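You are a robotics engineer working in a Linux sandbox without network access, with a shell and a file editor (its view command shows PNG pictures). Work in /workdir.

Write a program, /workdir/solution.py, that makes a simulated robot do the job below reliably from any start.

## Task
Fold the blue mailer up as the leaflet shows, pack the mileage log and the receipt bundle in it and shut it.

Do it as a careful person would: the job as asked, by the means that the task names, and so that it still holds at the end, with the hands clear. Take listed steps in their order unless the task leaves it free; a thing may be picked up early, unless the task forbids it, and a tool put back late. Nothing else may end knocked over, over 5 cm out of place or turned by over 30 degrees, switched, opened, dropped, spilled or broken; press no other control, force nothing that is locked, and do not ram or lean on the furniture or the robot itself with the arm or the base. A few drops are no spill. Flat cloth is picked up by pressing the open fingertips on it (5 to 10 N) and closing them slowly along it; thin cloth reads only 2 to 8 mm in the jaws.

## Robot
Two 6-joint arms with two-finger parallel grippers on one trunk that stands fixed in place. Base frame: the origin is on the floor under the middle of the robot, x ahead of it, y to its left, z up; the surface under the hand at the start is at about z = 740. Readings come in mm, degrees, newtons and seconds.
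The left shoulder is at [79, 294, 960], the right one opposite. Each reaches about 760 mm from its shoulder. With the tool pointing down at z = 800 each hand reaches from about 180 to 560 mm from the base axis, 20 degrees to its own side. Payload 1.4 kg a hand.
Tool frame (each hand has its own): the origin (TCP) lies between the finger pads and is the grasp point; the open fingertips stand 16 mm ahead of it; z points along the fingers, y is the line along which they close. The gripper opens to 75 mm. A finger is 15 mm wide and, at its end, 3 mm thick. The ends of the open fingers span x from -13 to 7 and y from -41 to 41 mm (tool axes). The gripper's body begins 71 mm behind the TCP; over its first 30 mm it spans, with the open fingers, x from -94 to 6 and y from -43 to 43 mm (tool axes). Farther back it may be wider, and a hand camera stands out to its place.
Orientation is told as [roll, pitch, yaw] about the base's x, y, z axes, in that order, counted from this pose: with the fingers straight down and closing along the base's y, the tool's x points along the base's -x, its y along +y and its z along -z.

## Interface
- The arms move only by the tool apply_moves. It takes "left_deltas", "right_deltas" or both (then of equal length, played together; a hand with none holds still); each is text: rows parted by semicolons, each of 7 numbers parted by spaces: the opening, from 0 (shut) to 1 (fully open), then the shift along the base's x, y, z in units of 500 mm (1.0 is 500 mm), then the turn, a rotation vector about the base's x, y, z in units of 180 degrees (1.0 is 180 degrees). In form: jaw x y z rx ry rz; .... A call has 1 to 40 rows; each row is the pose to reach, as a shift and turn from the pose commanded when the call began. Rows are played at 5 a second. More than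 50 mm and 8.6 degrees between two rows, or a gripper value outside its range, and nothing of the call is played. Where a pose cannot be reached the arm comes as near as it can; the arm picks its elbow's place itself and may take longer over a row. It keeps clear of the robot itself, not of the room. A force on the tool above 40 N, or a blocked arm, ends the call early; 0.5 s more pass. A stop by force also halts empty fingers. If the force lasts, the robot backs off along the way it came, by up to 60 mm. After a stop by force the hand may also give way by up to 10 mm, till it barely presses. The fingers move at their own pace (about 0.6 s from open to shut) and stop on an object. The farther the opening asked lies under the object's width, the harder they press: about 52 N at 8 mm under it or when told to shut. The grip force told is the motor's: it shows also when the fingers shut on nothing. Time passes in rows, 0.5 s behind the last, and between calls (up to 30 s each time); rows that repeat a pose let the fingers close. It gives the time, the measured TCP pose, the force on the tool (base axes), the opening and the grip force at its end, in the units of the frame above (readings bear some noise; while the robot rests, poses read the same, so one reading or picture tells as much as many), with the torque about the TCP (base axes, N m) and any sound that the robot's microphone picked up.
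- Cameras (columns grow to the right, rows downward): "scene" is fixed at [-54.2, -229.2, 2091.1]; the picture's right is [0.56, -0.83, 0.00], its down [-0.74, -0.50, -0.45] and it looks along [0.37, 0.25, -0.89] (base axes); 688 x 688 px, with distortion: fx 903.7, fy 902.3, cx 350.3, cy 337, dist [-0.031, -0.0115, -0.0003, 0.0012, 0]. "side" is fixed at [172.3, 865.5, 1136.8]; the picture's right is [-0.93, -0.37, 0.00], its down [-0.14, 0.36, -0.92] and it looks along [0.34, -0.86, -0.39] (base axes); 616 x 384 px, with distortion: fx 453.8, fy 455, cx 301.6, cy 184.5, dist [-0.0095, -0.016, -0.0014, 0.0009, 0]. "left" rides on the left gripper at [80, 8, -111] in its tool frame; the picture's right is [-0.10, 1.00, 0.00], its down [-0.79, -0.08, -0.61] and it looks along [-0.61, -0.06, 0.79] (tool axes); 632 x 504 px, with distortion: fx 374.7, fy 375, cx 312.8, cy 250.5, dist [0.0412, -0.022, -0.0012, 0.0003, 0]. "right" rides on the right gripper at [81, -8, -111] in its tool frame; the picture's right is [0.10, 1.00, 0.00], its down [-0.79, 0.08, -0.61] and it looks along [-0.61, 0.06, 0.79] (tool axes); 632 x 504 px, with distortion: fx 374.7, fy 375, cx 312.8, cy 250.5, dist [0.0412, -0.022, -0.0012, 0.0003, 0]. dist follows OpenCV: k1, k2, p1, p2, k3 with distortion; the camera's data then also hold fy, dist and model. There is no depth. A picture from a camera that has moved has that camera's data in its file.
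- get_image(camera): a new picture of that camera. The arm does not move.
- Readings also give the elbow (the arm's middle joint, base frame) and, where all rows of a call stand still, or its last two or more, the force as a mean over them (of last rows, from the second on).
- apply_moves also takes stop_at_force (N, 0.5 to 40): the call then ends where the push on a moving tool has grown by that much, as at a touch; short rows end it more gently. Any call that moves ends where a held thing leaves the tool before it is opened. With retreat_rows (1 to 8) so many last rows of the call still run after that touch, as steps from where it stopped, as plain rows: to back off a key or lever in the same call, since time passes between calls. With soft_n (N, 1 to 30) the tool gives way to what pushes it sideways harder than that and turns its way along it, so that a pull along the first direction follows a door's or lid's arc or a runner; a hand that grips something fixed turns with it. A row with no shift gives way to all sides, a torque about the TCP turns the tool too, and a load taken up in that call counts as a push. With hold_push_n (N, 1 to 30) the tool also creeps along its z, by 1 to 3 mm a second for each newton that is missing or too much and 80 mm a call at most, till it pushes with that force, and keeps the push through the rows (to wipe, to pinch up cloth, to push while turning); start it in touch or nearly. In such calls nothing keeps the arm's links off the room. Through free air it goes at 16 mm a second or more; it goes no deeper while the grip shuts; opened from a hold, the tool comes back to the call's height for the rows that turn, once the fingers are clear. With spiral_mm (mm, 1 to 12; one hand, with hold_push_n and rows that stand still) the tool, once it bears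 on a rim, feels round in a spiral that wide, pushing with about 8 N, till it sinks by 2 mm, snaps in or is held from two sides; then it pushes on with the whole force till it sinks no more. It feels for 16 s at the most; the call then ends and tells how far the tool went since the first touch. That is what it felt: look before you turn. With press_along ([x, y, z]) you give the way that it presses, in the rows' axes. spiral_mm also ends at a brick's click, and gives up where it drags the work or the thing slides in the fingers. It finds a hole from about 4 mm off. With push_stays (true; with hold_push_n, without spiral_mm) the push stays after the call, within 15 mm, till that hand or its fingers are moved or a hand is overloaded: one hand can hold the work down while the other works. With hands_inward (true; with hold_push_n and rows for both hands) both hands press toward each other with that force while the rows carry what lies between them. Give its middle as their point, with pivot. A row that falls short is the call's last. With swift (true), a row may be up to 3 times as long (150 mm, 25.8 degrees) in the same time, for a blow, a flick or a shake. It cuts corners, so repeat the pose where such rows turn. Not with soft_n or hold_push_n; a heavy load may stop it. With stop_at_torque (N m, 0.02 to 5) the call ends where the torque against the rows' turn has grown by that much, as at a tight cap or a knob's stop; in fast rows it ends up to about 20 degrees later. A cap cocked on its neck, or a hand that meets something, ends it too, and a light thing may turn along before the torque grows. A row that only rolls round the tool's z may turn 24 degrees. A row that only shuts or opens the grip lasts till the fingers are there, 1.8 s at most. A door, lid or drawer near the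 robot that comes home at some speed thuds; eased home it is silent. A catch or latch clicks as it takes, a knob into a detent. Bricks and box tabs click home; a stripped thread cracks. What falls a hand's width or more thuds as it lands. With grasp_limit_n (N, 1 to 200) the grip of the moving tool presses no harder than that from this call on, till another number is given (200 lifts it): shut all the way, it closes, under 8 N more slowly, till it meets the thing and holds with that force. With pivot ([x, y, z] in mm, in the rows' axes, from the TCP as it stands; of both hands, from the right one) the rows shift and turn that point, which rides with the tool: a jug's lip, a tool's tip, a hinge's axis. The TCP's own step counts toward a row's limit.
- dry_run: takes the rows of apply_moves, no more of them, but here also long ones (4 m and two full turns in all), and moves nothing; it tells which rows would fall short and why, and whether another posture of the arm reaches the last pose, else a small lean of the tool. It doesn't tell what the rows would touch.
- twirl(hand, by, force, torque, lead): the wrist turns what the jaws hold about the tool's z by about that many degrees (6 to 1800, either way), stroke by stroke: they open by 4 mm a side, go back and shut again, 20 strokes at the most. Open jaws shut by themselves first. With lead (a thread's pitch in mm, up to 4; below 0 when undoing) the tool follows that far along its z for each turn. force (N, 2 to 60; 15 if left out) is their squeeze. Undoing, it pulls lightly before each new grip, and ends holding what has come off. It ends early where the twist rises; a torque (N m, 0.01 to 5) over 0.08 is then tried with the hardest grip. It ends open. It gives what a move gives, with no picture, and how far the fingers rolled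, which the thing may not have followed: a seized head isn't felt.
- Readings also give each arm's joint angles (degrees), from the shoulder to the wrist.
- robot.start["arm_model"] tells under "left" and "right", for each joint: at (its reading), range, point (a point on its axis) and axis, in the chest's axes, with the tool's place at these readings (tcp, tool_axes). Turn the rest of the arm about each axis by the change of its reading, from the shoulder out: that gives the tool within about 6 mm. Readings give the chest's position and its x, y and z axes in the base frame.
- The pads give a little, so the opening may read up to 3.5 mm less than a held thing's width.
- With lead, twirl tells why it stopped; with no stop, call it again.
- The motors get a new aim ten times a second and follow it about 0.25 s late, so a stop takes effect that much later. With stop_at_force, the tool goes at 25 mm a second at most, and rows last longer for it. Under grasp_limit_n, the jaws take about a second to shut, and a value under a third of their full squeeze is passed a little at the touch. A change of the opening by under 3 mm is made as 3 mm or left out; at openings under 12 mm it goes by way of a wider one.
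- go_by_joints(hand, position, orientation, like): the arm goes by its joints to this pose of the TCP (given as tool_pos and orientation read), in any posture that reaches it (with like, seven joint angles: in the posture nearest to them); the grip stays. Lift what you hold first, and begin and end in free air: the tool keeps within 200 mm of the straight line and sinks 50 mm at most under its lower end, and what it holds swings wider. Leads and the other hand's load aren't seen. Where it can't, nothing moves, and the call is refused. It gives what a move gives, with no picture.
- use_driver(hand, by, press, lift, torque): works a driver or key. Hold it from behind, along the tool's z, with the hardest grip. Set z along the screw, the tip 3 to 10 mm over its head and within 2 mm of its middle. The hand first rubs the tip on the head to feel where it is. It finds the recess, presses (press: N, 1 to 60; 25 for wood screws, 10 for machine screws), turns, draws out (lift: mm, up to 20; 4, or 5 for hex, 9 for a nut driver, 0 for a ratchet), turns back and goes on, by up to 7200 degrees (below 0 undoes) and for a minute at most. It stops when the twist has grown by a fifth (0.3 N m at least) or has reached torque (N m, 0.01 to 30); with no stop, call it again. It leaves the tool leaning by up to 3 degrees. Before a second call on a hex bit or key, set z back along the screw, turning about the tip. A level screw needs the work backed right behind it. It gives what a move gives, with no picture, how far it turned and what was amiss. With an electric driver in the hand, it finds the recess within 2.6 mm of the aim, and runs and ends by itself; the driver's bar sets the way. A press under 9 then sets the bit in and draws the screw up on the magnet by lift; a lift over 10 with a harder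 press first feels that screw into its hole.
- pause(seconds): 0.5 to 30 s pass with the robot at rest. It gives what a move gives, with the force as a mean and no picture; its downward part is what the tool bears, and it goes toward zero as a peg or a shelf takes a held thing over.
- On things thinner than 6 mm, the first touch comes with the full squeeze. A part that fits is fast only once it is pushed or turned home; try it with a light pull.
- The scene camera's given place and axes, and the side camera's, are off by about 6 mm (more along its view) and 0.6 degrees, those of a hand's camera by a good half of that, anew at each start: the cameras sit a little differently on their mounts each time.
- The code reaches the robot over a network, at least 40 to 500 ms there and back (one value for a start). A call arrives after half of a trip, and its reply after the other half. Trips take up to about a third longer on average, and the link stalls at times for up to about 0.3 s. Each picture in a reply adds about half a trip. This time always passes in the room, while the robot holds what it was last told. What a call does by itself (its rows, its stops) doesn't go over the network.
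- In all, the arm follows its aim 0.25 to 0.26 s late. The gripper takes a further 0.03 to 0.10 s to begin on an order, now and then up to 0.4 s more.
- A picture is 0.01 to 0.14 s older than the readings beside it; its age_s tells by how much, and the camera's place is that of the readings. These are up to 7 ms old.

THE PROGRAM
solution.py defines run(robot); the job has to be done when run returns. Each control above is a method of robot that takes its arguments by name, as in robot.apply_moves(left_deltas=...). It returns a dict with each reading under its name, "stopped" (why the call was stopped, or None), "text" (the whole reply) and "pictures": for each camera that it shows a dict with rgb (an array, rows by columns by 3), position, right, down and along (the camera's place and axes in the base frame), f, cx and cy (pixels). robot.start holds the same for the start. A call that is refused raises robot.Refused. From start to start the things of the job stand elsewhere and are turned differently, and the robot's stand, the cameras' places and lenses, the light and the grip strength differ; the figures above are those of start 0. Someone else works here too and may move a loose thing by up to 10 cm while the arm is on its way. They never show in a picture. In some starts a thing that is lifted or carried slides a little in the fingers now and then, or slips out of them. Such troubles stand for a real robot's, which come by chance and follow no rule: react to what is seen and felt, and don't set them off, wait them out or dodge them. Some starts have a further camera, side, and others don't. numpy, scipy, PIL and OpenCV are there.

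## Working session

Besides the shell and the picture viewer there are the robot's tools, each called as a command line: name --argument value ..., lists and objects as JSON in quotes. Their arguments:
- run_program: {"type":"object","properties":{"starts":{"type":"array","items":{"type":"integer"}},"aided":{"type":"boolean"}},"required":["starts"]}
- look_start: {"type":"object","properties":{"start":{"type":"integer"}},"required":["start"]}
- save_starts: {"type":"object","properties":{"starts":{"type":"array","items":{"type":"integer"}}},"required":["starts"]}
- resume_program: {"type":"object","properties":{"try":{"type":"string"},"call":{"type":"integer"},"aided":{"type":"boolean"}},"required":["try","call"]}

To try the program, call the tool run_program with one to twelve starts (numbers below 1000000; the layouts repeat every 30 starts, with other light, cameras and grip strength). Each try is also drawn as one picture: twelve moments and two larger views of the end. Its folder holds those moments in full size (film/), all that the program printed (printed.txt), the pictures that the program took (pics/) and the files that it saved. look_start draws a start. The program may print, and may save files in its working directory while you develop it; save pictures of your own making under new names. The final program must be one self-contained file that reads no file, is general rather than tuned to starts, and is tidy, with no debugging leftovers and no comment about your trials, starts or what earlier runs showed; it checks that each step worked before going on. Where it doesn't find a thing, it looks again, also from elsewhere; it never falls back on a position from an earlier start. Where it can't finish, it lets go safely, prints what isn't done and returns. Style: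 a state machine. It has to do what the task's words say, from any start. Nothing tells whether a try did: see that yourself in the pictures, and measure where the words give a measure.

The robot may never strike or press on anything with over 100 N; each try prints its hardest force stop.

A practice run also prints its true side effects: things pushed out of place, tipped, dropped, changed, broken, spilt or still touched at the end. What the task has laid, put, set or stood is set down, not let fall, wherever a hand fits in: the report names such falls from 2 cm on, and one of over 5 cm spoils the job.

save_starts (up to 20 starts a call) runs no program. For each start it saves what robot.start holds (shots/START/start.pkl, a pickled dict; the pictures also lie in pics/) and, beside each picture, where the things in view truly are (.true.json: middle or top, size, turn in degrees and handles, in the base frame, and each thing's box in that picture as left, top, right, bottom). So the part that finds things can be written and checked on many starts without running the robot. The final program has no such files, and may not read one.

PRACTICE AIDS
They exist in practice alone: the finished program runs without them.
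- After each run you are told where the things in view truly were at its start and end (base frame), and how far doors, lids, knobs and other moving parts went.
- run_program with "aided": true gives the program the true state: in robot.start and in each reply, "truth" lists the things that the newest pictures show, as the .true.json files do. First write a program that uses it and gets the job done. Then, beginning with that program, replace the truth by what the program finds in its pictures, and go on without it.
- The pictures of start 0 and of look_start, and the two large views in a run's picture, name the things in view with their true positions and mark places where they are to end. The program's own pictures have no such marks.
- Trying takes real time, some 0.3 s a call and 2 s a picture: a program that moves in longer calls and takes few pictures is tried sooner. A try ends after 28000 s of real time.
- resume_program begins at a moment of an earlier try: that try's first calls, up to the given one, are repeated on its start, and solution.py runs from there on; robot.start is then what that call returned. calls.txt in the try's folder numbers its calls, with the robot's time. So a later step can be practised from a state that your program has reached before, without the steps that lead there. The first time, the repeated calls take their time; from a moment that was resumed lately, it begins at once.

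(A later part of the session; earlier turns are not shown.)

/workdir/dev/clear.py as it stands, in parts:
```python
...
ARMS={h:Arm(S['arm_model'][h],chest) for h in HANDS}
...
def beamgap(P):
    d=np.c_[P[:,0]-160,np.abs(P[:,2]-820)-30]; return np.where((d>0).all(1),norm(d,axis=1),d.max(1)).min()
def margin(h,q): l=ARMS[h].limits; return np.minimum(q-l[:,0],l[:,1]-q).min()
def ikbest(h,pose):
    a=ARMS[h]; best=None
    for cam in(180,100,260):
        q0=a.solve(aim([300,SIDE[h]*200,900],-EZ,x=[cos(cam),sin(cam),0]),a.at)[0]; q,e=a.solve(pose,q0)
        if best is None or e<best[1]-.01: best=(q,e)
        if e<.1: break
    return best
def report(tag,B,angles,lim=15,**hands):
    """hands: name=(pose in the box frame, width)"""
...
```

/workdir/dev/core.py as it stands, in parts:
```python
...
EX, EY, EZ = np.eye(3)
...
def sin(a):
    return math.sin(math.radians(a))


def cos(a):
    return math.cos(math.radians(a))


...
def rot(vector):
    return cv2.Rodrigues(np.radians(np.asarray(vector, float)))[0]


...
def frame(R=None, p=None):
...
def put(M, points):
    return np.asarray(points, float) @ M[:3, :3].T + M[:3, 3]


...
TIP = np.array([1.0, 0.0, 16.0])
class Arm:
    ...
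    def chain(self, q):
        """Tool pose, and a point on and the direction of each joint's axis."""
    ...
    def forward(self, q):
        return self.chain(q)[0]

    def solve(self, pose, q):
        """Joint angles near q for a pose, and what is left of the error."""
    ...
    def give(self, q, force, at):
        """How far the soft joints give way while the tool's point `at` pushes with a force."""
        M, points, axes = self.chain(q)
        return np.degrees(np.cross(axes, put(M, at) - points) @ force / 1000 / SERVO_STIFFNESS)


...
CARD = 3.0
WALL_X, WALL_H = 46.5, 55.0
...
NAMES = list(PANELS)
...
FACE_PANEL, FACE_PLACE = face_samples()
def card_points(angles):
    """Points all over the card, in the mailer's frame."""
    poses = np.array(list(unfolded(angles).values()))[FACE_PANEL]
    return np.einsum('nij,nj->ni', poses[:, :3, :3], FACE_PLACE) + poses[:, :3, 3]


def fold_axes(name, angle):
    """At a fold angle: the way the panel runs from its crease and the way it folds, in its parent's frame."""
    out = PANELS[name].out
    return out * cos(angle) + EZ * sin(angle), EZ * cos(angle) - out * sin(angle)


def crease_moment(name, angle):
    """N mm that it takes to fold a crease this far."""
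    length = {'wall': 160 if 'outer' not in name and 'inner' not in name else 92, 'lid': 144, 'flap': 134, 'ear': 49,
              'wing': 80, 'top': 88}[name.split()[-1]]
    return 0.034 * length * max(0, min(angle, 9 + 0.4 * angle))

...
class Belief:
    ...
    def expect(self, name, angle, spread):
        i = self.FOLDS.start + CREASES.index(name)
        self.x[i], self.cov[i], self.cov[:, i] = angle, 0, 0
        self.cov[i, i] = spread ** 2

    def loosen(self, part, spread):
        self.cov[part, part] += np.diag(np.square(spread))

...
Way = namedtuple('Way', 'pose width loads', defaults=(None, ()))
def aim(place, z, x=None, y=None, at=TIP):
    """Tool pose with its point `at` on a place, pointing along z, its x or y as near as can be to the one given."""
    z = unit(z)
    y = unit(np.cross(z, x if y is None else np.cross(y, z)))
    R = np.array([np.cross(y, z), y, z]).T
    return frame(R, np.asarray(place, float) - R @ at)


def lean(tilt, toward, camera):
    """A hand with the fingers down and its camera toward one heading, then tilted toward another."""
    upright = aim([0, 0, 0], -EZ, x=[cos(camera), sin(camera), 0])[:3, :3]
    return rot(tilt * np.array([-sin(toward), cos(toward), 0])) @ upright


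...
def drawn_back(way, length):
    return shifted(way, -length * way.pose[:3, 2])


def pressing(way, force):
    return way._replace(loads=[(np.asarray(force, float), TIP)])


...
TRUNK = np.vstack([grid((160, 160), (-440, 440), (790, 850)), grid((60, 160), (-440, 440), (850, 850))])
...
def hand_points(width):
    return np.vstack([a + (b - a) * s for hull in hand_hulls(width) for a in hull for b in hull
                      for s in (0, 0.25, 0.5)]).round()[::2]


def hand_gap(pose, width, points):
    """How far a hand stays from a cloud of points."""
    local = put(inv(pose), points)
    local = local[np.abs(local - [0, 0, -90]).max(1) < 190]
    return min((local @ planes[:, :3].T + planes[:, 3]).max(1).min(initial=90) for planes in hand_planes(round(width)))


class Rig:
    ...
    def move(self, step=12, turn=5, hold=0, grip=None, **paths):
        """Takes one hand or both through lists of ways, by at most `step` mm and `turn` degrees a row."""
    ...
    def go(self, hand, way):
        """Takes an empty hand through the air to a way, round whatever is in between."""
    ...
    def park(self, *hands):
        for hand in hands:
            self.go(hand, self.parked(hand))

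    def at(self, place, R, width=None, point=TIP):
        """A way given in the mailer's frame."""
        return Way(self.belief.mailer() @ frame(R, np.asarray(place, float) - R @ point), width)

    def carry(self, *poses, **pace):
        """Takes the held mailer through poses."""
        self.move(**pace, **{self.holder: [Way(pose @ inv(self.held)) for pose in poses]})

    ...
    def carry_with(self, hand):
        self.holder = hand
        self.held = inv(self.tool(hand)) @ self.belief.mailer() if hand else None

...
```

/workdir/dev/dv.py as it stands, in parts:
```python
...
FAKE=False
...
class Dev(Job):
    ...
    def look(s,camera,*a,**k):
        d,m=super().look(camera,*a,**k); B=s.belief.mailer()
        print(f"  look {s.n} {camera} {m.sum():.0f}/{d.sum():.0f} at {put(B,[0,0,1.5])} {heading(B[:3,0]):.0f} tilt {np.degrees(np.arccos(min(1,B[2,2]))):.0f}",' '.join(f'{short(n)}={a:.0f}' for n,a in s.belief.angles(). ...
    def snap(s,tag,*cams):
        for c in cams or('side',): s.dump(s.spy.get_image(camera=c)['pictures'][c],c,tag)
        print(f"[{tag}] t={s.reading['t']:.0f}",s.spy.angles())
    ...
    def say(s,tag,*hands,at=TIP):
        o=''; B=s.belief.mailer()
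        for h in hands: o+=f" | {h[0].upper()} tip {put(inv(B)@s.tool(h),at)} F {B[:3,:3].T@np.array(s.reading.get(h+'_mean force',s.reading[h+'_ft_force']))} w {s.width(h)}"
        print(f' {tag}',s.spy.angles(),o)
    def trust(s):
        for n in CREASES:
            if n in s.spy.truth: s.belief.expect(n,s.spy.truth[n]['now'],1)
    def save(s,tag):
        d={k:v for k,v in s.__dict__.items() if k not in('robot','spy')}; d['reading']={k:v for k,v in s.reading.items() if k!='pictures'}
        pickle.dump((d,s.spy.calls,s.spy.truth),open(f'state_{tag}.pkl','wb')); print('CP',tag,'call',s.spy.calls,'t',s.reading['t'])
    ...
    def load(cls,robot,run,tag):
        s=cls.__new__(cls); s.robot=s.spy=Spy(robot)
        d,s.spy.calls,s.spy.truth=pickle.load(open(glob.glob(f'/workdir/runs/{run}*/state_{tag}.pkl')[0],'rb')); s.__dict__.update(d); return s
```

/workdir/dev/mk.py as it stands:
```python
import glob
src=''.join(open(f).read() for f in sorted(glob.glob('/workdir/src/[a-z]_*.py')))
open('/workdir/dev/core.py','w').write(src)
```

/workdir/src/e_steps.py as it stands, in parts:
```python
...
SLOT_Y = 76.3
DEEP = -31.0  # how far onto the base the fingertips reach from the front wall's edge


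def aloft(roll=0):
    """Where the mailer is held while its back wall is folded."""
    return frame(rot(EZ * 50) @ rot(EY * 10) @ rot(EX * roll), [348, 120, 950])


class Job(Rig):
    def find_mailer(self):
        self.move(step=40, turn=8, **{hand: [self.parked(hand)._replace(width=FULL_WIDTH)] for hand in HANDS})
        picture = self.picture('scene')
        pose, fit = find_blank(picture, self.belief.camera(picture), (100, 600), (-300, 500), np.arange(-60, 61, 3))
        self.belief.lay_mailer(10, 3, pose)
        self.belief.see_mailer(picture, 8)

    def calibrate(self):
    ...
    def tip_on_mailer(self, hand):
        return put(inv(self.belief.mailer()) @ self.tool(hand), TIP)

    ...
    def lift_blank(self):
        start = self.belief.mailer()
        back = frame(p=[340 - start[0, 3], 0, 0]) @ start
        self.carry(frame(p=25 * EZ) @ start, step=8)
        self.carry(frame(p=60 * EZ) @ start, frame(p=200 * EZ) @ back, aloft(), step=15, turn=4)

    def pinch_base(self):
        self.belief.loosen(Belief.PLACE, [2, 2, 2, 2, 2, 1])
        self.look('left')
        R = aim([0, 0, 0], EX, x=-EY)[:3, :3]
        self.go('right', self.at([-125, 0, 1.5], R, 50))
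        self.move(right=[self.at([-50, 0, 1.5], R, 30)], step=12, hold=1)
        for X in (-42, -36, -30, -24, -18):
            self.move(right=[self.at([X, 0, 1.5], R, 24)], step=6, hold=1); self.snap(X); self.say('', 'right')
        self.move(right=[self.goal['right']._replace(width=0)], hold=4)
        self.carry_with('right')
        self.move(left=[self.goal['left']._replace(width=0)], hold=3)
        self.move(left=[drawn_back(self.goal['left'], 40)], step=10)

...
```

run_program --starts '[27]' --aided true

```text
start 27: the program ran to its end; ended at 102 s after 51 calls; force stops 0; side effects: records box is still touched; records box back is still touched; picture: runs/039_start27/film.png
truly, at the start (base frame, mm): blue mailer middle [377.0, 93.0, 741.0], turned -98.0 degrees; mileage log middle [536.0, -284.0, 752.0], turned -127.0 degrees; blue mailer inside top [381.0, 93.0, 743.0], turned -98.0 degrees; receipt bundle middle [461.0, -219.0, 752.0], turned -136.0 degrees; blue mailer front wall middle [304.0, 103.0, 741.0], turned to 0.0 degrees (shut 90.0, open 0.0); blue mailer right front ear middle [292.0, 4.0, 741.0], turned to -0.0 degrees (shut 90.0, open 0.0); blue mailer right outer wall middle [362.0, -17.0, 741.0], turned to -0.0 degrees (shut 90.0, open 0.0); blue mailer left front ear middle [319.0, 202.0, 741.0], turned to -0.0 degrees (shut 90.0, open 0.0); blue mailer back wall middle [451.0, 83.0, 741.0], turned to -0.0 degrees (shut 90.0, open 0.0); blue mailer left outer wall middle [392.0, 203.0, 741.0], turned to -0.0 degrees (shut 90.0, open 0.0); blue mailer right wall top middle [358.0, -47.0, 741.0], turned to -0.0 degrees (shut 90.0, open 0.0); blue mailer right back ear middle [436.0, -15.0, 741.0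], turned to 0.0 degrees (shut 90.0, open 0.0); blue mailer left wall top middle [396.0, 234.0, 741.0], turned to -0.0 degrees (shut 90.0, open 0.0); blue mailer right inner wall middle [354.0, -77.0, 741.0], turned to -0.0 degrees (shut 90.0, open 0.0); blue mailer left back ear middle [462.0, 183.0, 741.0], turned to 0.0 degrees (shut 90.0, open 0.0); blue mailer left inner wall middle [400.0, 264.0, 741.0], turned to -0.0 degrees (shut 90.0, open 0.0)
truly, at the end (base frame, mm): blue mailer middle [368.0, 112.0, 950.0], turned -56.0 degrees; mileage log middle [536.0, -284.0, 752.0], turned -127.0 degrees; blue mailer inside top [371.0, 114.0, 951.0], turned -56.0 degrees; receipt bundle middle [461.0, -219.0, 752.0], turned -136.0 degrees; blue mailer left back ear middle [385.0, 213.0, 1019.0], turned to 0.0 degrees (shut 90.0, open 0.0); blue mailer front wall middle [317.0, 59.0, 963.0], turned to -0.5 degrees (shut 90.0, open 0.0); blue mailer left lid wing middle [446.0, 254.0, 1009.0], turned to -0.0 degrees (shut 90.0, open 0.0); blue mailer back wall middle [421.0, 162.0, 941.0], turned to 10.2 degrees (shut 90.0, open 0.0); blue mailer lid middle [478.0, 206.0, 937.0], turned to 0.1 degrees (shut 90.0, open 0.0); blue mailer left front ear middle [283.0, 112.0, 1040.0], turned to 0.0 degrees (shut 90.0, open 0.0); blue mailer left outer wall middle [329.0, 169.0, 1037.0], turned to 0.0 degrees (shut 90.0, open 0.0); blue mailer right front ear middle [353.0, 9.0, 884.0], turned to 0.0 degrees (shut 90.0, open 0.0); blue mailer left wall top middle [318.0, 185.0, 1061.0], turned to -0.0 degrees (shut 90.0, open 0.0); blue mailer right outer wall middle [406.0, 54.0, 864.0], turned to -0.1 degrees (shut 90.0, open 0.0); blue mailer left inner wall middle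 [307.0, 201.0, 1085.0], turned to -0.0 degrees (shut 90.0, open 0.0); blue mailer tuck flap middle [532.0, 249.0, 933.0], turned to -0.0 degrees (shut 90.0, open 0.0)
truly, parts that move: blue mailer front wall turns from 90 (shut) to 0 (open) degrees: 0 at the start, -0.6 to 0.5 on the way, -0.5 at the end; blue mailer right front ear turns from 90 (shut) to 0 (open) degrees: -0 at the start, -0 to -0 on the way, 0 at the end; blue mailer right outer wall turns from 90 (shut) to 0 (open) degrees: -0 at the start, -0.1 to -0 on the way, -0.1 at the end; blue mailer left front ear turns from 90 (shut) to 0 (open) degrees: -0 at the start, -0 to -0 on the way, 0 at the end; blue mailer back wall turns from 90 (shut) to 0 (open) degrees: -0 at the start, -0 to 10.2 on the way, 10.2 at the end; blue mailer left outer wall turns from 90 (shut) to 0 (open) degrees: -0 at the start, -0 to -0 on the way, 0 at the end; blue mailer right wall top turns from 90 (shut) to 0 (open) degrees: -0 at the start, -0 to -0 on the way, -0 at the end; blue mailer right back ear turns from 90 (shut) to 0 (open) degrees: 0 at the start, 0 to 0 on the way, 0 at the end
```

```bash
cd /workdir; ./lg; python3 dev/sheet.py -c side -n 4 -w 400
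```

```text
/workdir/runs/039_start27
CP cal call 16 t 40.6
  look 8 left 101/101 at [369.4  92.9 741.5] -7 tilt 0  | TRUE box [377.0, 93.0, 741.0] -8 tilt 0 
 slot box [377.0, 94.0, 741.0] -8 tilt 0   | L tip [-0.1 78.3 -0.1] F [ 0.8 -0.2  3.1] w 0.0
[aloft] t=65 box [352.0, 119.0, 947.0] 49 tilt 10 
CP aloft call 25 t 65.0
  look 10 left 78/83 at [345.3 121.1 947.8] 50 tilt 10  | TRUE box [352.0, 119.0, 947.0] 49 tilt 10 
[-42] t=78 box [352.0, 120.0, 946.0] 49 tilt 11 
  box [352.0, 120.0, 946.0] 49 tilt 11   | R tip [-44.3   0.2   1.7] F [-0.6  0.8 -0.1] w 24.0
[-36] t=79 box [352.0, 120.0, 946.0] 49 tilt 11 
  box [352.0, 120.0, 946.0] 49 tilt 11   | R tip [-36.8   1.1   2. ] F [-0.9  0.2  0.9] w 24.0
[-30] t=80 box [351.0, 120.0, 946.0] 49 tilt 11 
  box [351.0, 120.0, 946.0] 49 tilt 11   | R tip [-30.9   0.4   3.5] F [-0.6 -0.3  0.5] w 24.0
[-24] t=82 box [353.0, 121.0, 945.0] 49 tilt 10 
  box [353.0, 121.0, 945.0] 49 tilt 10   | R tip [-28.1   0.4   2.8] F [-2.3 -0.8 -0.5] w 24.0
[-18] t=83 box [357.0, 127.0, 943.0] 50 tilt 9 
  box [357.0, 127.0, 943.0] 50 tilt 9   | R tip [-26.1  -0.    1.1] F [-3.8  0.3  0.4] w 24.0
[pinched] t=88 box [363.0, 133.0, 974.0] 50 tilt 6 
  box [363.0, 133.0, 974.0] 50 tilt 6   | R tip [-26.   -0.2   2.7] F [1.3 1.3 1.8] w 2.2
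  look 18 left 83/85 at [355.9 134.8 973.3] 51 tilt 6  | TRUE box [363.0, 133.0, 974.0] 50 tilt 6 
  box [363.0, 133.0, 974.0] 50 tilt 6   | R tip [-28.2  -0.6   1.6] F [1.2 1.2 1.9] w 2.2
CP pinched call 44 t 87.9
  look 19 scene 272/276 at [344.7 112.2 937.8] 46 tilt 60  | TRUE box [351.0, 113.0, 935.0] 18 tilt 60 
[under] t=100 box [351.0, 113.0, 935.0] 17 tilt 60 
CP under call 49 t 99.6
[30] t=102 box [368.0, 112.0, 950.0] 34 tilt 53 bw=10
  box [368.0, 112.0, 950.0] 34 tilt 53 bw=10  | L tip [90.7 55.6  9.8] F [-2.7 -1.2 -3.2] w 0.0 | R tip [-21.9   3.7   3.9] F [-1.2  0.6  3.6] w 2.2
lution.py", line 6, in run
    try: exp.run(robot)
         ~~~~~~~^^^^^^^
  File "/workdir/dev/exp.py", line 10, in run
    g.turn_back_wall(A); g.snap(A[-1]); b.expect('back wall',A[-1],1); g.say('','left','right')
    ~~~~~~~~~~~~~~~~^^^
  File "/workdir/dev/core.py", line 884, in turn_back_wall
    self.move(left=left, right=right, step=12, turn=6)
    ~~~~~~~~~^^^^^^^^^^^^^^^^^^^^^^^^^^^^^^^^^^^^^^^^^
  File "/workdir/dev/core.py", line 675, in move
    q = self.order_for(hand, way, last[hand][2])
  File "/workdir/dev/core.py", line 664, in order_for
    raise Trouble(f'the {hand} hand cannot reach {way.pose[:3, 3].round()}')
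core.Trouble: the left hand cannot reach [ 394.  206. 1005.]

/workdir/runs/039_start27
```

View /workdir/pics/v.png

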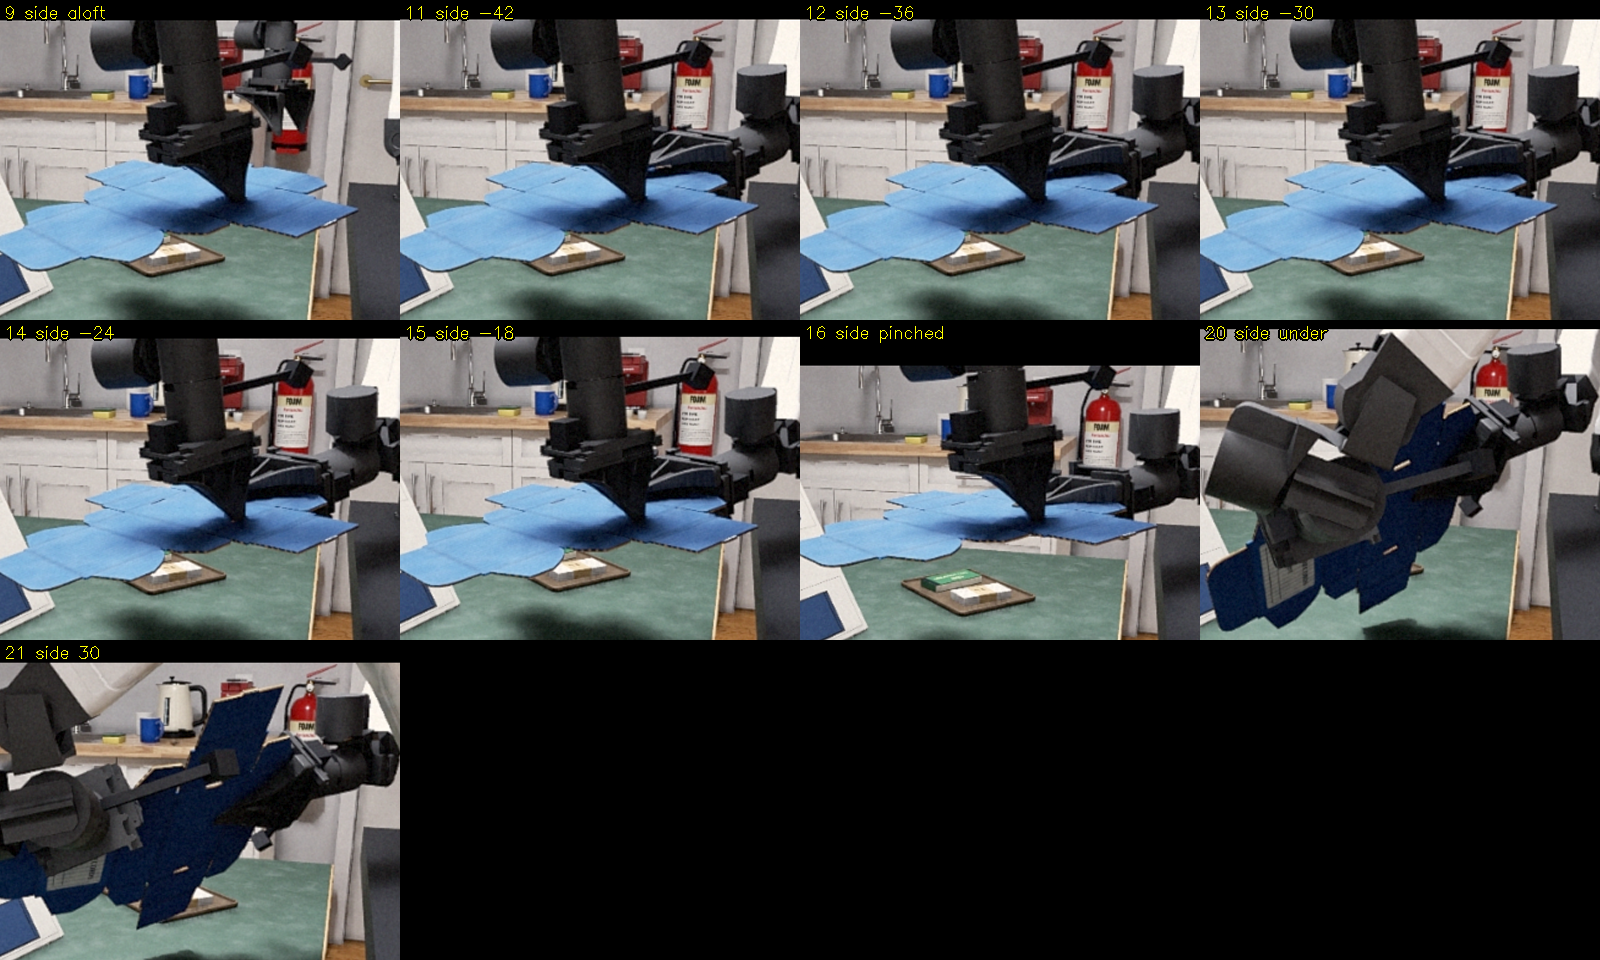

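```bash
cd /workdir/dev; cat > p1.py <<'E'
from clear import *
from scipy.optimize import minimize
Rp=aim([-28,0,1.5],EX,x=-EY)
def B(g,roll): return frame(rot(EZ*g[3])@rot(EY*g[4])@rot(EX*roll),g[:3])
def L(a,beta,gamma,cam):
    d,n=fold_axes('back wall',a); back=(d*sin(beta)+EY*cos(beta))*cos(gamma)-n*sin(gamma)
    return aim([WALL_X,50,1.5]+48*d-3.2*n,-back,x=[-cos(cam),0,sin(cam)])
for g in((345,110,950,40,10),(355,110,950,35,10),(360,100,950,30,10),(350,90,950,35,12)):
  print(g)
  for a,roll,beta,gamma,cam in((0,50,15,38,0),(30,40,15,36,0),(60,25,15,34,0),(90,15,15,34,0),(120,10,15,34,0),(155,10,15,34,0)):
    report(f'a={a}',B(g,roll),{'back wall':a},lim=9,left=(L(a,beta,gamma,cam),0),right=(Rp,3))
E
python3 p1.py | sed 's/: b=.*|gap/ |gap/'
```

```text
(345, 110, 950, 40, 10)
a=0 |L q[-15  13 138 -22  14  65]: bw=-0f l=0f llw=6f |R q[ 69  12 138 -49 119 -34] |gap 105 |card x242..542 z795
a=30 |L q[-12  35  97  71   7  -8]: bw=0f l=3f lbe=7f llw=9f |R q[ 70  13 138 -50 120 -44] |gap 84 |card x232..577 z819
a=60 |L q[-10  43  82  88  13 -30] ERR62: bw=-1f l=3f llw=6f |R q[ 72  16 138 -52 121 -59] |gap 85 |card x211..547 z862
a=90 |L q[-9 30 93 84 20 -3]: bw=-1f l=2f |R q[ 72  17 138 -54 122 -69] |gap 77 |card x199..491 z894
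a=120 |L q[ -6  10 110  60  32  28]: bw=-0f l=1f lbe=7f |R q[ 72  18 138 -55 122 -74] |gap 57 |card x195..496 z911
a=155 |L q[  2 -12 127  40  51  53]: bw=-0f l=2f lbe=8f llw=5f |R q[ 72  18 138 -55 122 -74] |gap 39 |card x195..496 z911
(355, 110, 950, 35, 10)
a=0 |L q[-13  18 127  -8  12  55]: bw=-0f l=0f llw=6f |R q[ 70  15 134 -47 125 -33] |gap 105 |card x251..562 z795
a=30 |L q[-10  47  79  88   8 -27] ERR33: bw=0f l=3f lbe=7f llw=9f |R q[ 71  16 134 -48 125 -43] |gap 84 |card x243..592 z819
a=60 |L q[ -8  55  58  88  15 -37] ERR147: bw=-1f l=3f llw=6f |R q[ 72  18 134 -50 126 -58] |gap 85 |card x231..557 z862
a=90 |L q[ -7  38  80  88  22 -10] ERR33: bw=-1f l=2f |R q[ 73  20 134 -51 127 -67] |gap 77 |card x221..490 z894
a=120 |L q[ -5  18 100  68  32  20]: bw=-0f l=1f lbe=7f |R q[ 73  20 134 -52 127 -72] |gap 57 |card x216..494 z911
a=155 |L q[  1  -5 121  44  49  46]: bw=-0f l=2f lbe=8f llw=5f |R q[ 73  20 134 -52 127 -72] |gap 39 |card x216..494 z911
(360, 100, 950, 30, 10)
a=0 |L q[-10  23 118   4  10  48]: bw=-0f l=0f llw=6f |R q[ 71  15 133 -45 130 -31] |gap 105 |card x257..575 z795
a=30 |L q[ -7  56  62  88  10 -35] ERR98: bw=0f l=3f lbe=7f llw=9f |R q[ 72  17 132 -46 131 -41] |gap 84 |card x249..599 z819
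a=60 |L q[ -5  68  26  88  16 -39] ERR209: bw=-1f l=3f llw=6f |R q[ 73  19 132 -48 132 -56] |gap 85 |card x239..560 z862
a=90 |L q[ -4  46  67  88  23 -14] ERR76: bw=-1f l=2f |R q[ 73  21 132 -49 132 -66] |gap 77 |card x233..486 z894
a=120 |L q[-3 24 92 74 32 16]: bw=-0f l=1f lbe=7f |R q[ 73  21 132 -50 133 -71] |gap 57 |card x231..487 z911
a=155 |L q[  2   0 116  47  48  42]: bw=-0f l=2f lbe=8f llw=5f |R q[ 73  21 132 -50 133 -71] |gap 39 |card x231..487 z911
(350, 90, 950, 35, 12)
a=0 |L q[-10  18 132 -23  13  67]: bw=-0f l=0f llw=6f |R q[ 70  10 138 -43 124 -32] |gap 105 |card x249..555 z795
a=30 |L q[ -8  42  87  81   6 -14]: bw=0f l=3f lbe=7f llw=9f |R q[ 70  11 137 -44 125 -42] |gap 84 |card x240..587 z819
a=60 |L q[ -6  53  67  88  12 -34] ERR114: bw=-1f l=3f llw=6f |R q[ 72  13 138 -46 126 -56] |gap 85 |card x228..555 z861
a=90 |L q[-4 37 84 88 20 -6] ERR11: bw=-1f l=2f |R q[ 72  15 138 -48 126 -66] |gap 77 |card x218..486 z893
a=120 |L q[ -2  17 103  64  30  26]: bw=-0f l=1f lbe=7f |R q[ 72  15 138 -49 126 -71] |gap 57 |card x213..488 z910
a=155 |L q[  4  -6 122  41  49  52]: bw=-0f l=2f lbe=8f llw=5f |R q[ 72  15 138 -49 126 -71] |gap 39 |card x213..488 z910
```

```bash
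cd /workdir/dev; sed -i 's/^for g in.*/for g in((345,120,950,68,12),(345,140,950,75,12)):/; s/((0,50,15,38,0).*):$/((0,50,15,38,0),(30,40,15,36,0),(60,20,15,34,0),(90,10,15,34,0),(120,10,15,34,0),(155,15,15,34,0)):/' p1.py; cat >> p1.py <<'E'
  report('slot',B(g,0),{},left=(at([0,76.3,0],lean(0,0,180)),8),right=(aim([-125,0,1.5],EX,x=-EY),50))
E
python3 p1.py | sed 's/: b=0f fw.*|gap/ |gap/'
```

```text
(345, 120, 950, 68, 12)
a=0 |L q[-22  -6 172 -60  33  92]: bw=-0f l=0f llw=6f |R q[ 53   8 140 -46  75 -43] |gap 105 |card x226..471 z795
a=30 |L q[-22   4 158 -54  16  89]: bw=0f l=3f lbe=7f llw=9f |R q[ 54   8 142 -48  76 -53] |gap 84 |card x201..523 z819
a=60 |L q[-21   4 156 -49   9  87]: bw=-1f l=3f llw=6f |R q[ 56  10 144 -52  78 -73] |gap 85 |card x164..527 z877
a=90 |L q[-18  -9 148   3  17  64]: bw=-1f l=2f |R q[ 56  12 145 -54  78 -83] |gap 77 |card x153..538 z910
a=120 |L q[ -9 -22 143  24  38  72]: bw=-0f l=1f lbe=7f |R q[ 56  12 145 -54  78 -83] |gap 57 |card x153..538 z910
a=155 |L q[ 12 -31 138  36  72  89]: bw=-0f l=2f lbe=8f llw=5f |R q[ 56  11 144 -53  78 -78] |gap 39 |card x158..533 z893
slot |L q[ 17  -3 114  70  78  85]: b=-2f low=1f |R q[ 50 -12 164 -49  73 -94]:  |gap 74 |card x147..543 z901
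(345, 140, 950, 75, 12)
a=0 |L q[-27 -14 175 -58  35  92] ERR13: bw=-0f l=0f llw=6f |R q[ 51  12 135 -44  67 -45] |gap 105 |card x222..471 z795
a=30 |L q[-28   0 164 -56  17  90]: bw=0f l=3f lbe=7f llw=9f |R q[ 52  12 137 -46  67 -55] |gap 84 |card x196..508 z819
a=60 |L q[-27   0 162 -53  11  89]: bw=-1f l=3f llw=6f |R q[ 53  14 139 -50  69 -75] |gap 85 |card x160..531 z877
a=90 |L q[-23 -16 154   0  18  69]: bw=-1f l=2f |R q[ 53  15 140 -52  69 -85] |gap 77 |card x149..542 z910
a=120 |L q[-13 -30 148  24  40  76]: bw=-0f l=1f lbe=7f |R q[ 53  15 140 -52  69 -85] |gap 57 |card x149..542 z910
a=155 |L q[ 11 -36 140  37  76  94]: bw=-0f l=2f lbe=8f llw=5f |R q[ 53  14 140 -51  69 -80] |gap 39 |card x154..537 z893
slot |L q[ 15  -7 117  70  78  90]: b=-2f low=1f |R q[ 45  -6 159 -49  60 -97]:  |gap 74 |card x144..546 z901
```

```bash
cd /workdir/dev; cat > opt.py <<'E'
import numpy as np,time
def cma(f,x0,sig,n=60,lam=20,seed=0,tmax=250):
    rng=np.random.default_rng(seed); x=np.array(x0,float); sig=np.array(sig,float); C=np.eye(len(x)); s=1; best=(f(x),x.copy()); mu=lam//3; w=np.log(mu+.5)-np.log(np.arange(1,mu+1)); w/=w.sum(); t=time.time()
    for it in range(n):
        Z=rng.multivariate_normal(np.zeros(len(x)),C,lam); X=x+s*Z*sig; F=np.array([f(v) for v in X]); o=np.argsort(F)[:mu]
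        if F[o[0]]<best[0]: best=(F[o[0]],X[o[0]].copy())
        x=w@X[o]; C=.85*C+.15*(Z[o].T*w)@Z[o]
        if time.time()-t>tmax: break
    return best
E
cat > p1.py <<'E'
from clear import *
from opt import cma
Rp=aim([-28,0,1.5],EX,x=-EY)
def B(g): return frame(rot(EZ*g[3])@rot(EY*g[4])@rot(EX*g[5]),g[:3])
def L(a,beta,gamma,cam):
    d,n=fold_axes('back wall',a); back=(d*sin(beta)+EY*cos(beta))*cos(gamma)-n*sin(gamma)
    return aim([WALL_X,50,1.5]+48*d-3.2*n,-back,x=[-cos(cam),0,sin(cam)])
A=(0,30,60,90,120,155); CARDS={a:card_points({'back wall':a}) for a in A}; soft=np.array([('ear' in n or 'wing' in n or 'left' in n or 'tuck' in n) for n in NAMES])[FACE_PANEL]
Q={}
def keys(x,a):
    s=a/155; return [*x[:3],*(x[3:6]+s*(x[6:9]-x[3:6]))],x[9:12]+s*(x[12:15]-x[9:12])
def f(x):
    m=[]
    for a in A:
        g,l=keys(x,a); Bx=B(g); Lp=L(a,*l)
        for h,P in(('left',Lp),('right',Rp)):
            q,e=ARMS[h].solve(Bx@P,Q[h,a]) if (h,a) in Q else ikbest(h,Bx@P)
            if e<.1 and margin(h,q)>10: Q[h,a]=q
            m.append(margin(h,q)-e); m.append(hand_gap(Bx@P,0,TRUNK)-15)
        m.append(2.2*hand_gap(Lp,0,CARDS[a][soft])); m.append(8*hand_gap(Lp,0,CARDS[a][~soft])+28); C=put(Bx,CARDS[a])
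        m.append((C[:,2].min()-780)); m.append((510+.7*(C[:,2]-740)-C[:,0]).min()); m.append(beamgap(C))
        m.append(hand_gap(Lp,0,put(Rp,hand_points(3)))*.6)
    return 3*np.log(np.exp(-np.clip(m,-200,200)/3).sum())
for seed,x0 in enumerate(([345,110,950,50,10,70,60,10,30, 15,36,0,15,36,0],)):
    v,x=cma(f,x0,[15,20,15,8,5,10,8,5,10,6,3,15,6,3,15],seed=seed,n=200,tmax=200); print(v,x.round())
    for a in A:
        g,l=keys(x,a); report(f'a={a}',B(g),{'back wall':a},lim=9,left=(L(a,*l),0),right=(Rp,3))
E
python3 p1.py | sed 's/: b=0f fw.*|gap/ |gap/'
```

```text
-29.426286626156802 [ 416.   16. 1143.   65.  -10.   99.   77.   -7.    1.   -5.   66.   -4.  -43.   42. -149.]
a=0 |L q[25 -1 73 50 97 80]: bw=1f l=2f |R q[ 23  -7 131 -47  49  18] |gap 85 |card x370..521 z944
a=30 |L q[14 -1 82 34 65 61]: bw=1f l=3f |R q[ 24  -8 131 -46  48  -2] |gap 108 |card x358..597 z945
a=60 |L q[11  4 77 31 44 39]: bw=0f l=3f |R q[ 25  -9 132 -45  46 -21] |gap 90 |card x305..625 z967
a=90 |L q[14  6 70 40 37  8]: bw=1f l=3f |R q[ 26  -9 134 -46  45 -40] |gap 71 |card x259..591 z1008
a=120 |L q[ 21   2  71  49  42 -25]: bw=0f l=3f |R q[ 26  -8 135 -48  42 -59] |gap 69 |card x228..605 z1063
a=155 |L q[ 34  -9  88  43  63 -54]: bw=-0f l=4f |R q[ 25  -6 136 -51  39 -81] |gap 51 |card x214..618 z1132
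```

```bash
cd /workdir/dev; python3 - <<'E'
s=open('p1.py').read()
s=s.replace("48*d","55*d")
s=s.replace("""            m.append(margin(h,q)-e);""","""            d,n=fold_axes('back wall',a); F=Bx[:3,:3]@n*crease_moment('back wall',a)/55*1.2*SIDE[h]; q=q+ARMS[h].give(q,F,put(inv(P)@Lp,TIP)); cmd[h]=ARMS[h].forward(q); ch[h]=ARMS[h].chain(q)[1]
            m.append(margin(h,q)-e);""")
s=s.replace("Lp=L(a,*l)\n","Lp=L(a,*l); cmd={}; ch={}\n")
s=s.replace("m.append(hand_gap(Lp,0,put(Rp,hand_points(3)))*.6)","m.append(hand_gap(cmd['left'],0,put(cmd['right'],hand_points(3)))*.6); m.append(1110-g[2]); m.append(l[1]-15); m.append(75-abs(x[11]-x[14])/2); m.append(cdist(np.linspace(ch['left'][2],ch['left'][3],6),C).min()-50)")
s=s.replace("[345,110,950,50,10,70,60,10,30, 15,36,0,15,36,0],","[400,30,1070,65,-5,90,75,-5,10,-5,60,-5,-35,45,-100],")
s=s.replace("tmax=200","tmax=150")
open('p1.py','w').write(s)
E
python3 p1.py | sed 's/: b=0f fw.*|gap/ |gap/'
```

```text
-25.517818254321263 [ 350.   65. 1068.   79.   -4.   88.   89.    0.   10.  -17.   64.  -26.  -36.   47.  -87.]
a=0 |L q[ 33 -37 124  29 119  83]: bw=1f l=1f |R q[ 32  -3 139 -52  43   3] |gap 75 |card x329..399 z868
a=30 |L q[ 10 -39 135   6  75  69]: bw=1f l=2f |R q[ 33  -4 139 -50  42 -13] |gap 103 |card x287..490 z877
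a=60 |L q[  2 -29 133  -4  47  57]: bw=0f l=2f |R q[ 33  -5 139 -48  40 -29] |gap 99 |card x242..536 z899
a=90 |L q[  5 -23 121   9  36  36]: bw=0f l=2f |R q[ 33  -5 140 -48  38 -45] |gap 71 |card x203..525 z933
a=120 |L q[ 14 -20 109  32  43  10]: bw=-0f l=1f |R q[ 33  -4 141 -48  36 -61] |gap 65 |card x174..527 z976
a=155 |L q[ 35 -20 105  43  72  -1]: bw=-1f l=1f |R q[ 33  -3 141 -48  33 -81] |gap 45 |card x155..545 z1034
```

```bash
cd /workdir; sed -n 28,48p runs/039_start27/calls.txt | cut -c1-200; python3 - <<'E'
import pickle,glob
for n in(15,16,18,19):
    p=pickle.load(open(glob.glob(f'/workdir/runs/039_start27/snap_{n:03d}*')[0],'rb')); r=p['read']; print(n,{k:r[k] for k in r if 'force' in k or 'width' in k or 'tool_pos' in k})
E
python3 dev/sheet.py -c left,scene -s 10 19 -n 3 -w 500
```

```text
28 76.5 s apply_moves
29 77.7 s apply_moves
30 77.8 s get_image
31 79.1 s apply_moves
32 79.2 s get_image
33 80.5 s apply_moves
34 80.6 s get_image
35 81.7 s apply_moves
36 81.8 s get_image
37 83.0 s apply_moves
38 83.2 s get_image
39 85.0 s apply_moves
40 86.5 s apply_moves
41 87.9 s apply_moves
42 88.0 s get_image
43 88.2 s get_image
44 88.3 s get_image
45 92.7 s apply_moves
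46 95.3 s apply_moves
47 95.4 s get_image
48 99.6 s apply_moves
15 {'left_tool_pos': [299.2, 174.5, 962.0], 'left_ft_force': [2.3, 1.3, 0.0], 'left_width': 0.0, 'left_gripper_force': 0.0, 'right_tool_pos': [334.9, 101.7, 949.2], 'right_ft_force': [-2.6, -2.7, 1.0], 'right_width': 24.0, 'right_gripper_force': 0.4}
16 {'left_tool_pos': [305.0, 181.9, 992.8], 'left_ft_force': [-1.2, -1.3, -6.7], 'left_width': 0.0, 'left_gripper_force': 0.0, 'right_tool_pos': [340.1, 107.8, 974.7], 'right_ft_force': [0.0, 1.8, 1.8], 'right_width': 2.2, 'right_gripper_force': 53.9}
18 {'left_tool_pos': [305.0, 181.9, 992.8], 'left_ft_force': [-1.2, -1.3, -6.7], 'left_width': 0.0, 'left_gripper_force': 0.0, 'right_tool_pos': [340.1, 107.8, 974.7], 'right_ft_force': [0.0, 1.8, 1.8], 'right_width': 2.2, 'right_gripper_force': 53.9}
19 {'left_tool_pos': [273.9, 430.9, 950.2], 'left_ft_force': [0.2, 0.0, -0.5], 'left_width': 0.0, 'left_gripper_force': 41.9, 'right_tool_pos': [331.6, 90.8, 952.5], 'right_ft_force': [0.2, 2.2, -2.4], 'right_width': 2.2, 'right_gripper_force': 53.8}
/workdir/runs/039_start27
```

View /workdir/pics/v.png

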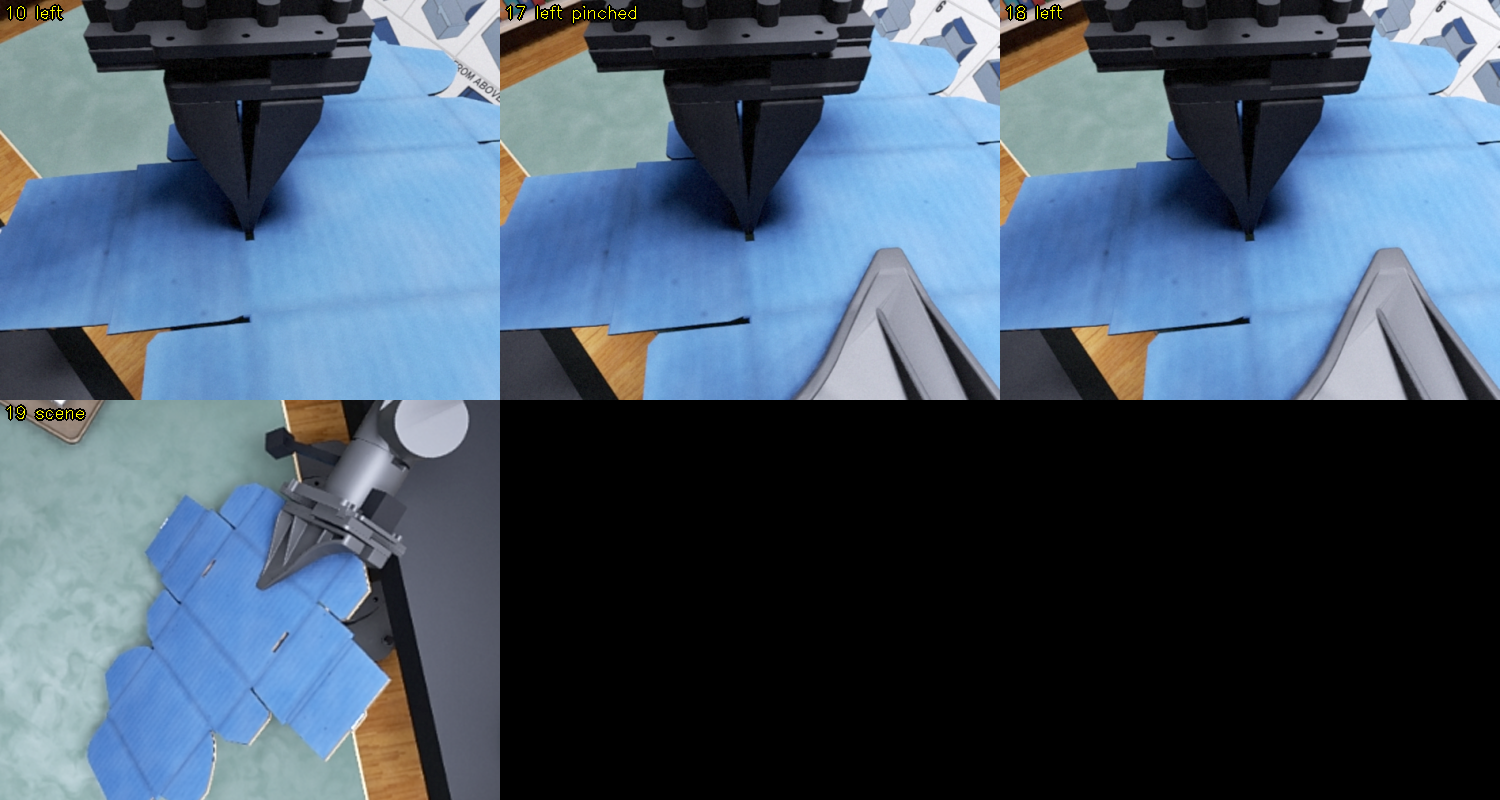

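```bash
cd /workdir; python3 - <<'E'
s=open('src/e_steps.py').read()
a=s.index("def aloft("); b=s.index("class Job")
s=s[:a]+'''HANDOVER = frame(rot(EZ * 55) @ rot(EY * 10), [345, 115, 950])


def aloft(angle):
    """Where the mailer is held while its back wall is at this angle: from upright like a door to level."""
    return frame(rot(EZ * 82) @ rot(EX * (85 - angle / 2)), [350, 65, 1065])


'''+s[b:]
s=s.replace("back, aloft(), step=15","back, HANDOVER, step=15")
a=s.index("        self.move(right=[self.at([-50"); 
s=s[:a]+'''        self.move(right=[self.at([-50, 0, 1.5], R, 24), self.at([DEEP, 0, 1.5], R, 24)], step=8, hold=1)
        self.move(right=[self.goal['right']._replace(width=0)], hold=4)
        self.carry_with('right')

    def under_back_wall(self, angle, gap=0, fix=(0, 0, 0)):
        along, inward = fold_axes('back wall', angle)
        slant, off = 20 + angle / 10, 62 - angle / 10
        back = (EY * cos(slant) - along * sin(slant)) * cos(off) - inward * sin(off)
        pose, tip = aloft(angle), [WALL_X, 45, CARD / 2] + 53 * along - (2 + gap) * inward
        push = pose[:3, :3] @ inward * crease_moment('back wall', angle) / 53 * (gap == 0)
        camera = rot(EY * -(26 + 0.4 * angle)) @ -EX
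        return (pressing(Way(pose @ aim(tip + fix, -back, x=camera), 0), push),
                Way(pose @ inv(self.held), None, [(-push, put(self.held, tip))]))

    def turn_back_wall(self, angles, gap=0, fix=(0, 0, 0)):
        left, right = zip(*[self.under_back_wall(angle, gap, fix) for angle in angles])
        self.move(left=left, right=right, step=12, turn=6)
'''
s=s.replace("DEEP = -31.0","DEEP = -26.0")
open('src/e_steps.py','w').write(s)
E
cd dev; cat > exp.py <<'E'
from dv import *
def run(robot):
    g=Dev.load(robot,'039','aloft'); b=g.belief
    g.carry(HANDOVER); g.pinch_base(); g.say('','right'); g.save('pinched')
    def st(tag): print(tag,g.reading['t'],g.reading['left_width'],g.reading['left_gripper_force']); return FAKE or g.reading['left_gripper_force']>5
    g.move(left=[g.goal['left']._replace(width=0)],hold=3); ok=st('shut')
    for i in range(3):
        if not ok: g.reading=g.robot.pause(seconds=1.5); ok=st('pause')
    if not ok: g.move(left=[g.goal['left']._replace(width=0)],hold=5,grip=20); ok=st('limit')
    if not ok: g.move(left=[g.goal['left']._replace(width=30)],hold=2,grip=200); st('wide'); g.move(left=[g.goal['left']._replace(width=0)],hold=5); ok=st('shut')
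    g.move(left=[drawn_back(g.goal['left'],50)],step=10); st('up'); g.say('','left','right'); b.loosen(b.PLACE,[3,3,3,2,2,2]); g.look('left'); g.say('','right')
    g.park('left'); g.carry(aloft(150),aloft(0),step=20,turn=6)
    g.go('left',g.under_back_wall(0,25)[0]); b.loosen(b.PLACE,[3,3,3,1,1,1]); g.look('left'); g.snap('under'); g.save('under')
    fix=np.zeros(3)
    for A in([0,10,20,30],[40,50,60],[70,80,90],[100,110,120],[130,140],[150],[150],[150]):
        g.turn_back_wall(A,fix=fix); g.snap(A[-1]); b.expect('back wall',A[-1],1); g.say('','left','right')
        want=put(inv(aloft(A[-1]))@g.under_back_wall(A[-1])[0].pose,TIP); fix=fix+.8*(want-g.tip_on_mailer('left'))*(not FAKE); print('   fix',fix)
    g.turn_back_wall([130,110,90,70,60],5); g.snap('end'); g.trust(); g.save('back')
E
python3 mk.py; python3 fake.py | cut -c1-200
```

```text
 t=82  L [-0.1 78.3 -0.1] q[ 17   1 108  71  81  72]: b=-2f low=-2f  R [-26.    0.    1.5] q[ 63  17 142 -58  98 -87]: b=-2f fw=-3b lfe=-2f gap 32
shut 83.79999999999998 0.0 0.1
up 85.59999999999998 0.0 0.1
 t=86  L [-0.1 78.3 49.9] q[15  2 97 83 81 70]:   R [-26.    0.    1.5] q[ 63  17 142 -58  98 -87]: b=-2f fw=-3b lfe=-2f gap 41
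 t=86  L [-0.1 78.3 49.9] q[15  2 97 83 81 70]:   R [-26.    0.    1.5] q[ 63  17 142 -58  98 -87]: b=-2f fw=-3b lfe=-2f gap 41
LIMIT left [ 68. -45. 120.  61. 151. 118.]
under t=102  L [ 99.5  45.  -25.5] q[ 43 -44 131  30 131  92]:   R [-26.    0.    1.5] q[ 30  -1 130 -37  39  -4]: b=-2f fw=-3b lfe=-2f gap 80
30 t=105  L [93.4 45.  26.3] q[ 13 -43 142  -4  80  72]: bw=-5f l=-8f lbe=4f llw=-11f  R [-26.    0.    1.5] q[ 33  -3 133 -37  37 -19]: b=-2f fw=-3b lfe=-2f gap 95
 t=105  L [93.4 45.  26.3] q[ 13 -43 142  -4  80  72]: bw=-0f l=1f  R [-26.    0.    1.5] q[ 33  -3 133 -37  37 -19]: b=-2f fw=-3b lfe=-2f gap 95
   fix [0. 0. 0.]
60 t=107  L [74.7 45.  46.4] q[  3 -31 139 -18  47  61]: bw=-5f l=-8f lbe=2f llw=-10f  R [-26.    0.    1.5] q[ 34  -4 135 -37  38 -34]: b=-2f fw=-3b lfe=-2f gap 100
 t=107  L [74.7 45.  46.4] q[  3 -31 139 -18  47  61]: bw=-0f l=1f  R [-26.    0.    1.5] q[ 34  -4 135 -37  38 -34]: b=-2f fw=-3b lfe=-2f gap 100
   fix [0. 0. 0.]
90 t=109  L [48.5 45.  54.5] q[  5 -24 127  -3  31  38]: bw=-6f l=-8f lbe=1f llw=-5f  R [-26.   -0.    1.5] q[ 35  -5 137 -40  42 -49]: b=-2f fw=-3b lfe=-2f gap 59
 t=109  L [48.5 45.  54.5] q[  5 -24 127  -3  31  38]: bw=-0f l=1f  R [-26.   -0.    1.5] q[ 35  -5 137 -40  42 -49]: b=-2f fw=-3b lfe=-2f gap 59
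   fix [0. 0. 0.]
120 t=111  L [21.7 45.  48.4] q[ 14 -20 112  29  35   6]: bw=-6f l=-7f lbe=-0f llw=-2f  R [-26.   -0.    1.5] q[ 36  -5 138 -46  44 -64]: b=-2f fw=-3b lfe=-2f gap 52
 t=111  L [21.7 45.  48.4] q[ 14 -20 112  29  35   6]: bw=-0f l=1f  R [-26.   -0.    1.5] q[ 36  -5 138 -46  44 -64]: b=-2f fw=-3b lfe=-2f gap 52
   fix [0. 0. 0.]
140 t=113  L [ 7.2 45.  37.1] q[ 24 -19 109  42  49  -5]: bw=-5f l=-4f lbe=5f  R [-26.    0.    1.5] q[ 36  -5 139 -51  45 -74]: b=-2f fw=-3b lfe=-2f gap 48
 t=113  L [ 7.2 45.  37.1] q[ 24 -19 109  42  49  -5]: bw=-1f l=1f  R [-26.    0.    1.5] q[ 36  -5 139 -51  45 -74]: b=-2f fw=-3b lfe=-2f gap 48
   fix [0. 0. 0.]
150 t=114  L [ 1.6 45.  29.7] q[ 29 -20 109  45  59  -8]: bw=-3f l=-3f  R [-26.    0.    1.5] q[ 36  -5 139 -54  45 -79]: b=-2f fw=-3b lfe=-2f gap 49
 t=114  L [ 1.6 45.  29.7] q[ 29 -20 109  45  59  -8]: bw=-1f l=1f  R [-26.    0.    1.5] q[ 36  -5 139 -54  45 -79]: b=-2f fw=-3b lfe=-2f gap 49
   fix [0. 0. 0.]
150 t=115  L [ 1.6 45.  29.7] q[ 29 -20 109  45  59  -8]: bw=-1f l=1f  R [-26.    0.    1.5] q[ 36  -5 139 -54  45 -79]: b=-2f fw=-3b lfe=-2f gap 49
 t=115  L [ 1.6 45.  29.7] q[ 29 -20 109  45  59  -8]: bw=-1f l=1f  R [-26.    0.    1.5] q[ 36  -5 139 -54  45 -79]: b=-2f fw=-3b lfe=-2f gap 49
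   fix [0. 0. 0.]
150 t=116  L [ 1.6 45.  29.7] q[ 29 -20 109  45  59  -8]: bw=-1f l=1f  R [-26.    0.    1.5] q[ 36  -5 139 -54  45 -79]: b=-2f fw=-3b lfe=-2f gap 49
 t=116  L [ 1.6 45.  29.7] q[ 29 -20 109  45  59  -8]: bw=-1f l=1f  R [-26.    0.    1.5] q[ 36  -5 139 -54  45 -79]: b=-2f fw=-3b lfe=-2f gap 49
   fix [0. 0. 0.]
end t=120  L [79.1 45.  43.9] q[  1 -31 140 -17  47  61]:   R [-26.    0.    1.5] q[ 33  -4 135 -39  41 -34]: b=-2f fw=-3b lfe=-2f gap 92
cpu 0.5
```

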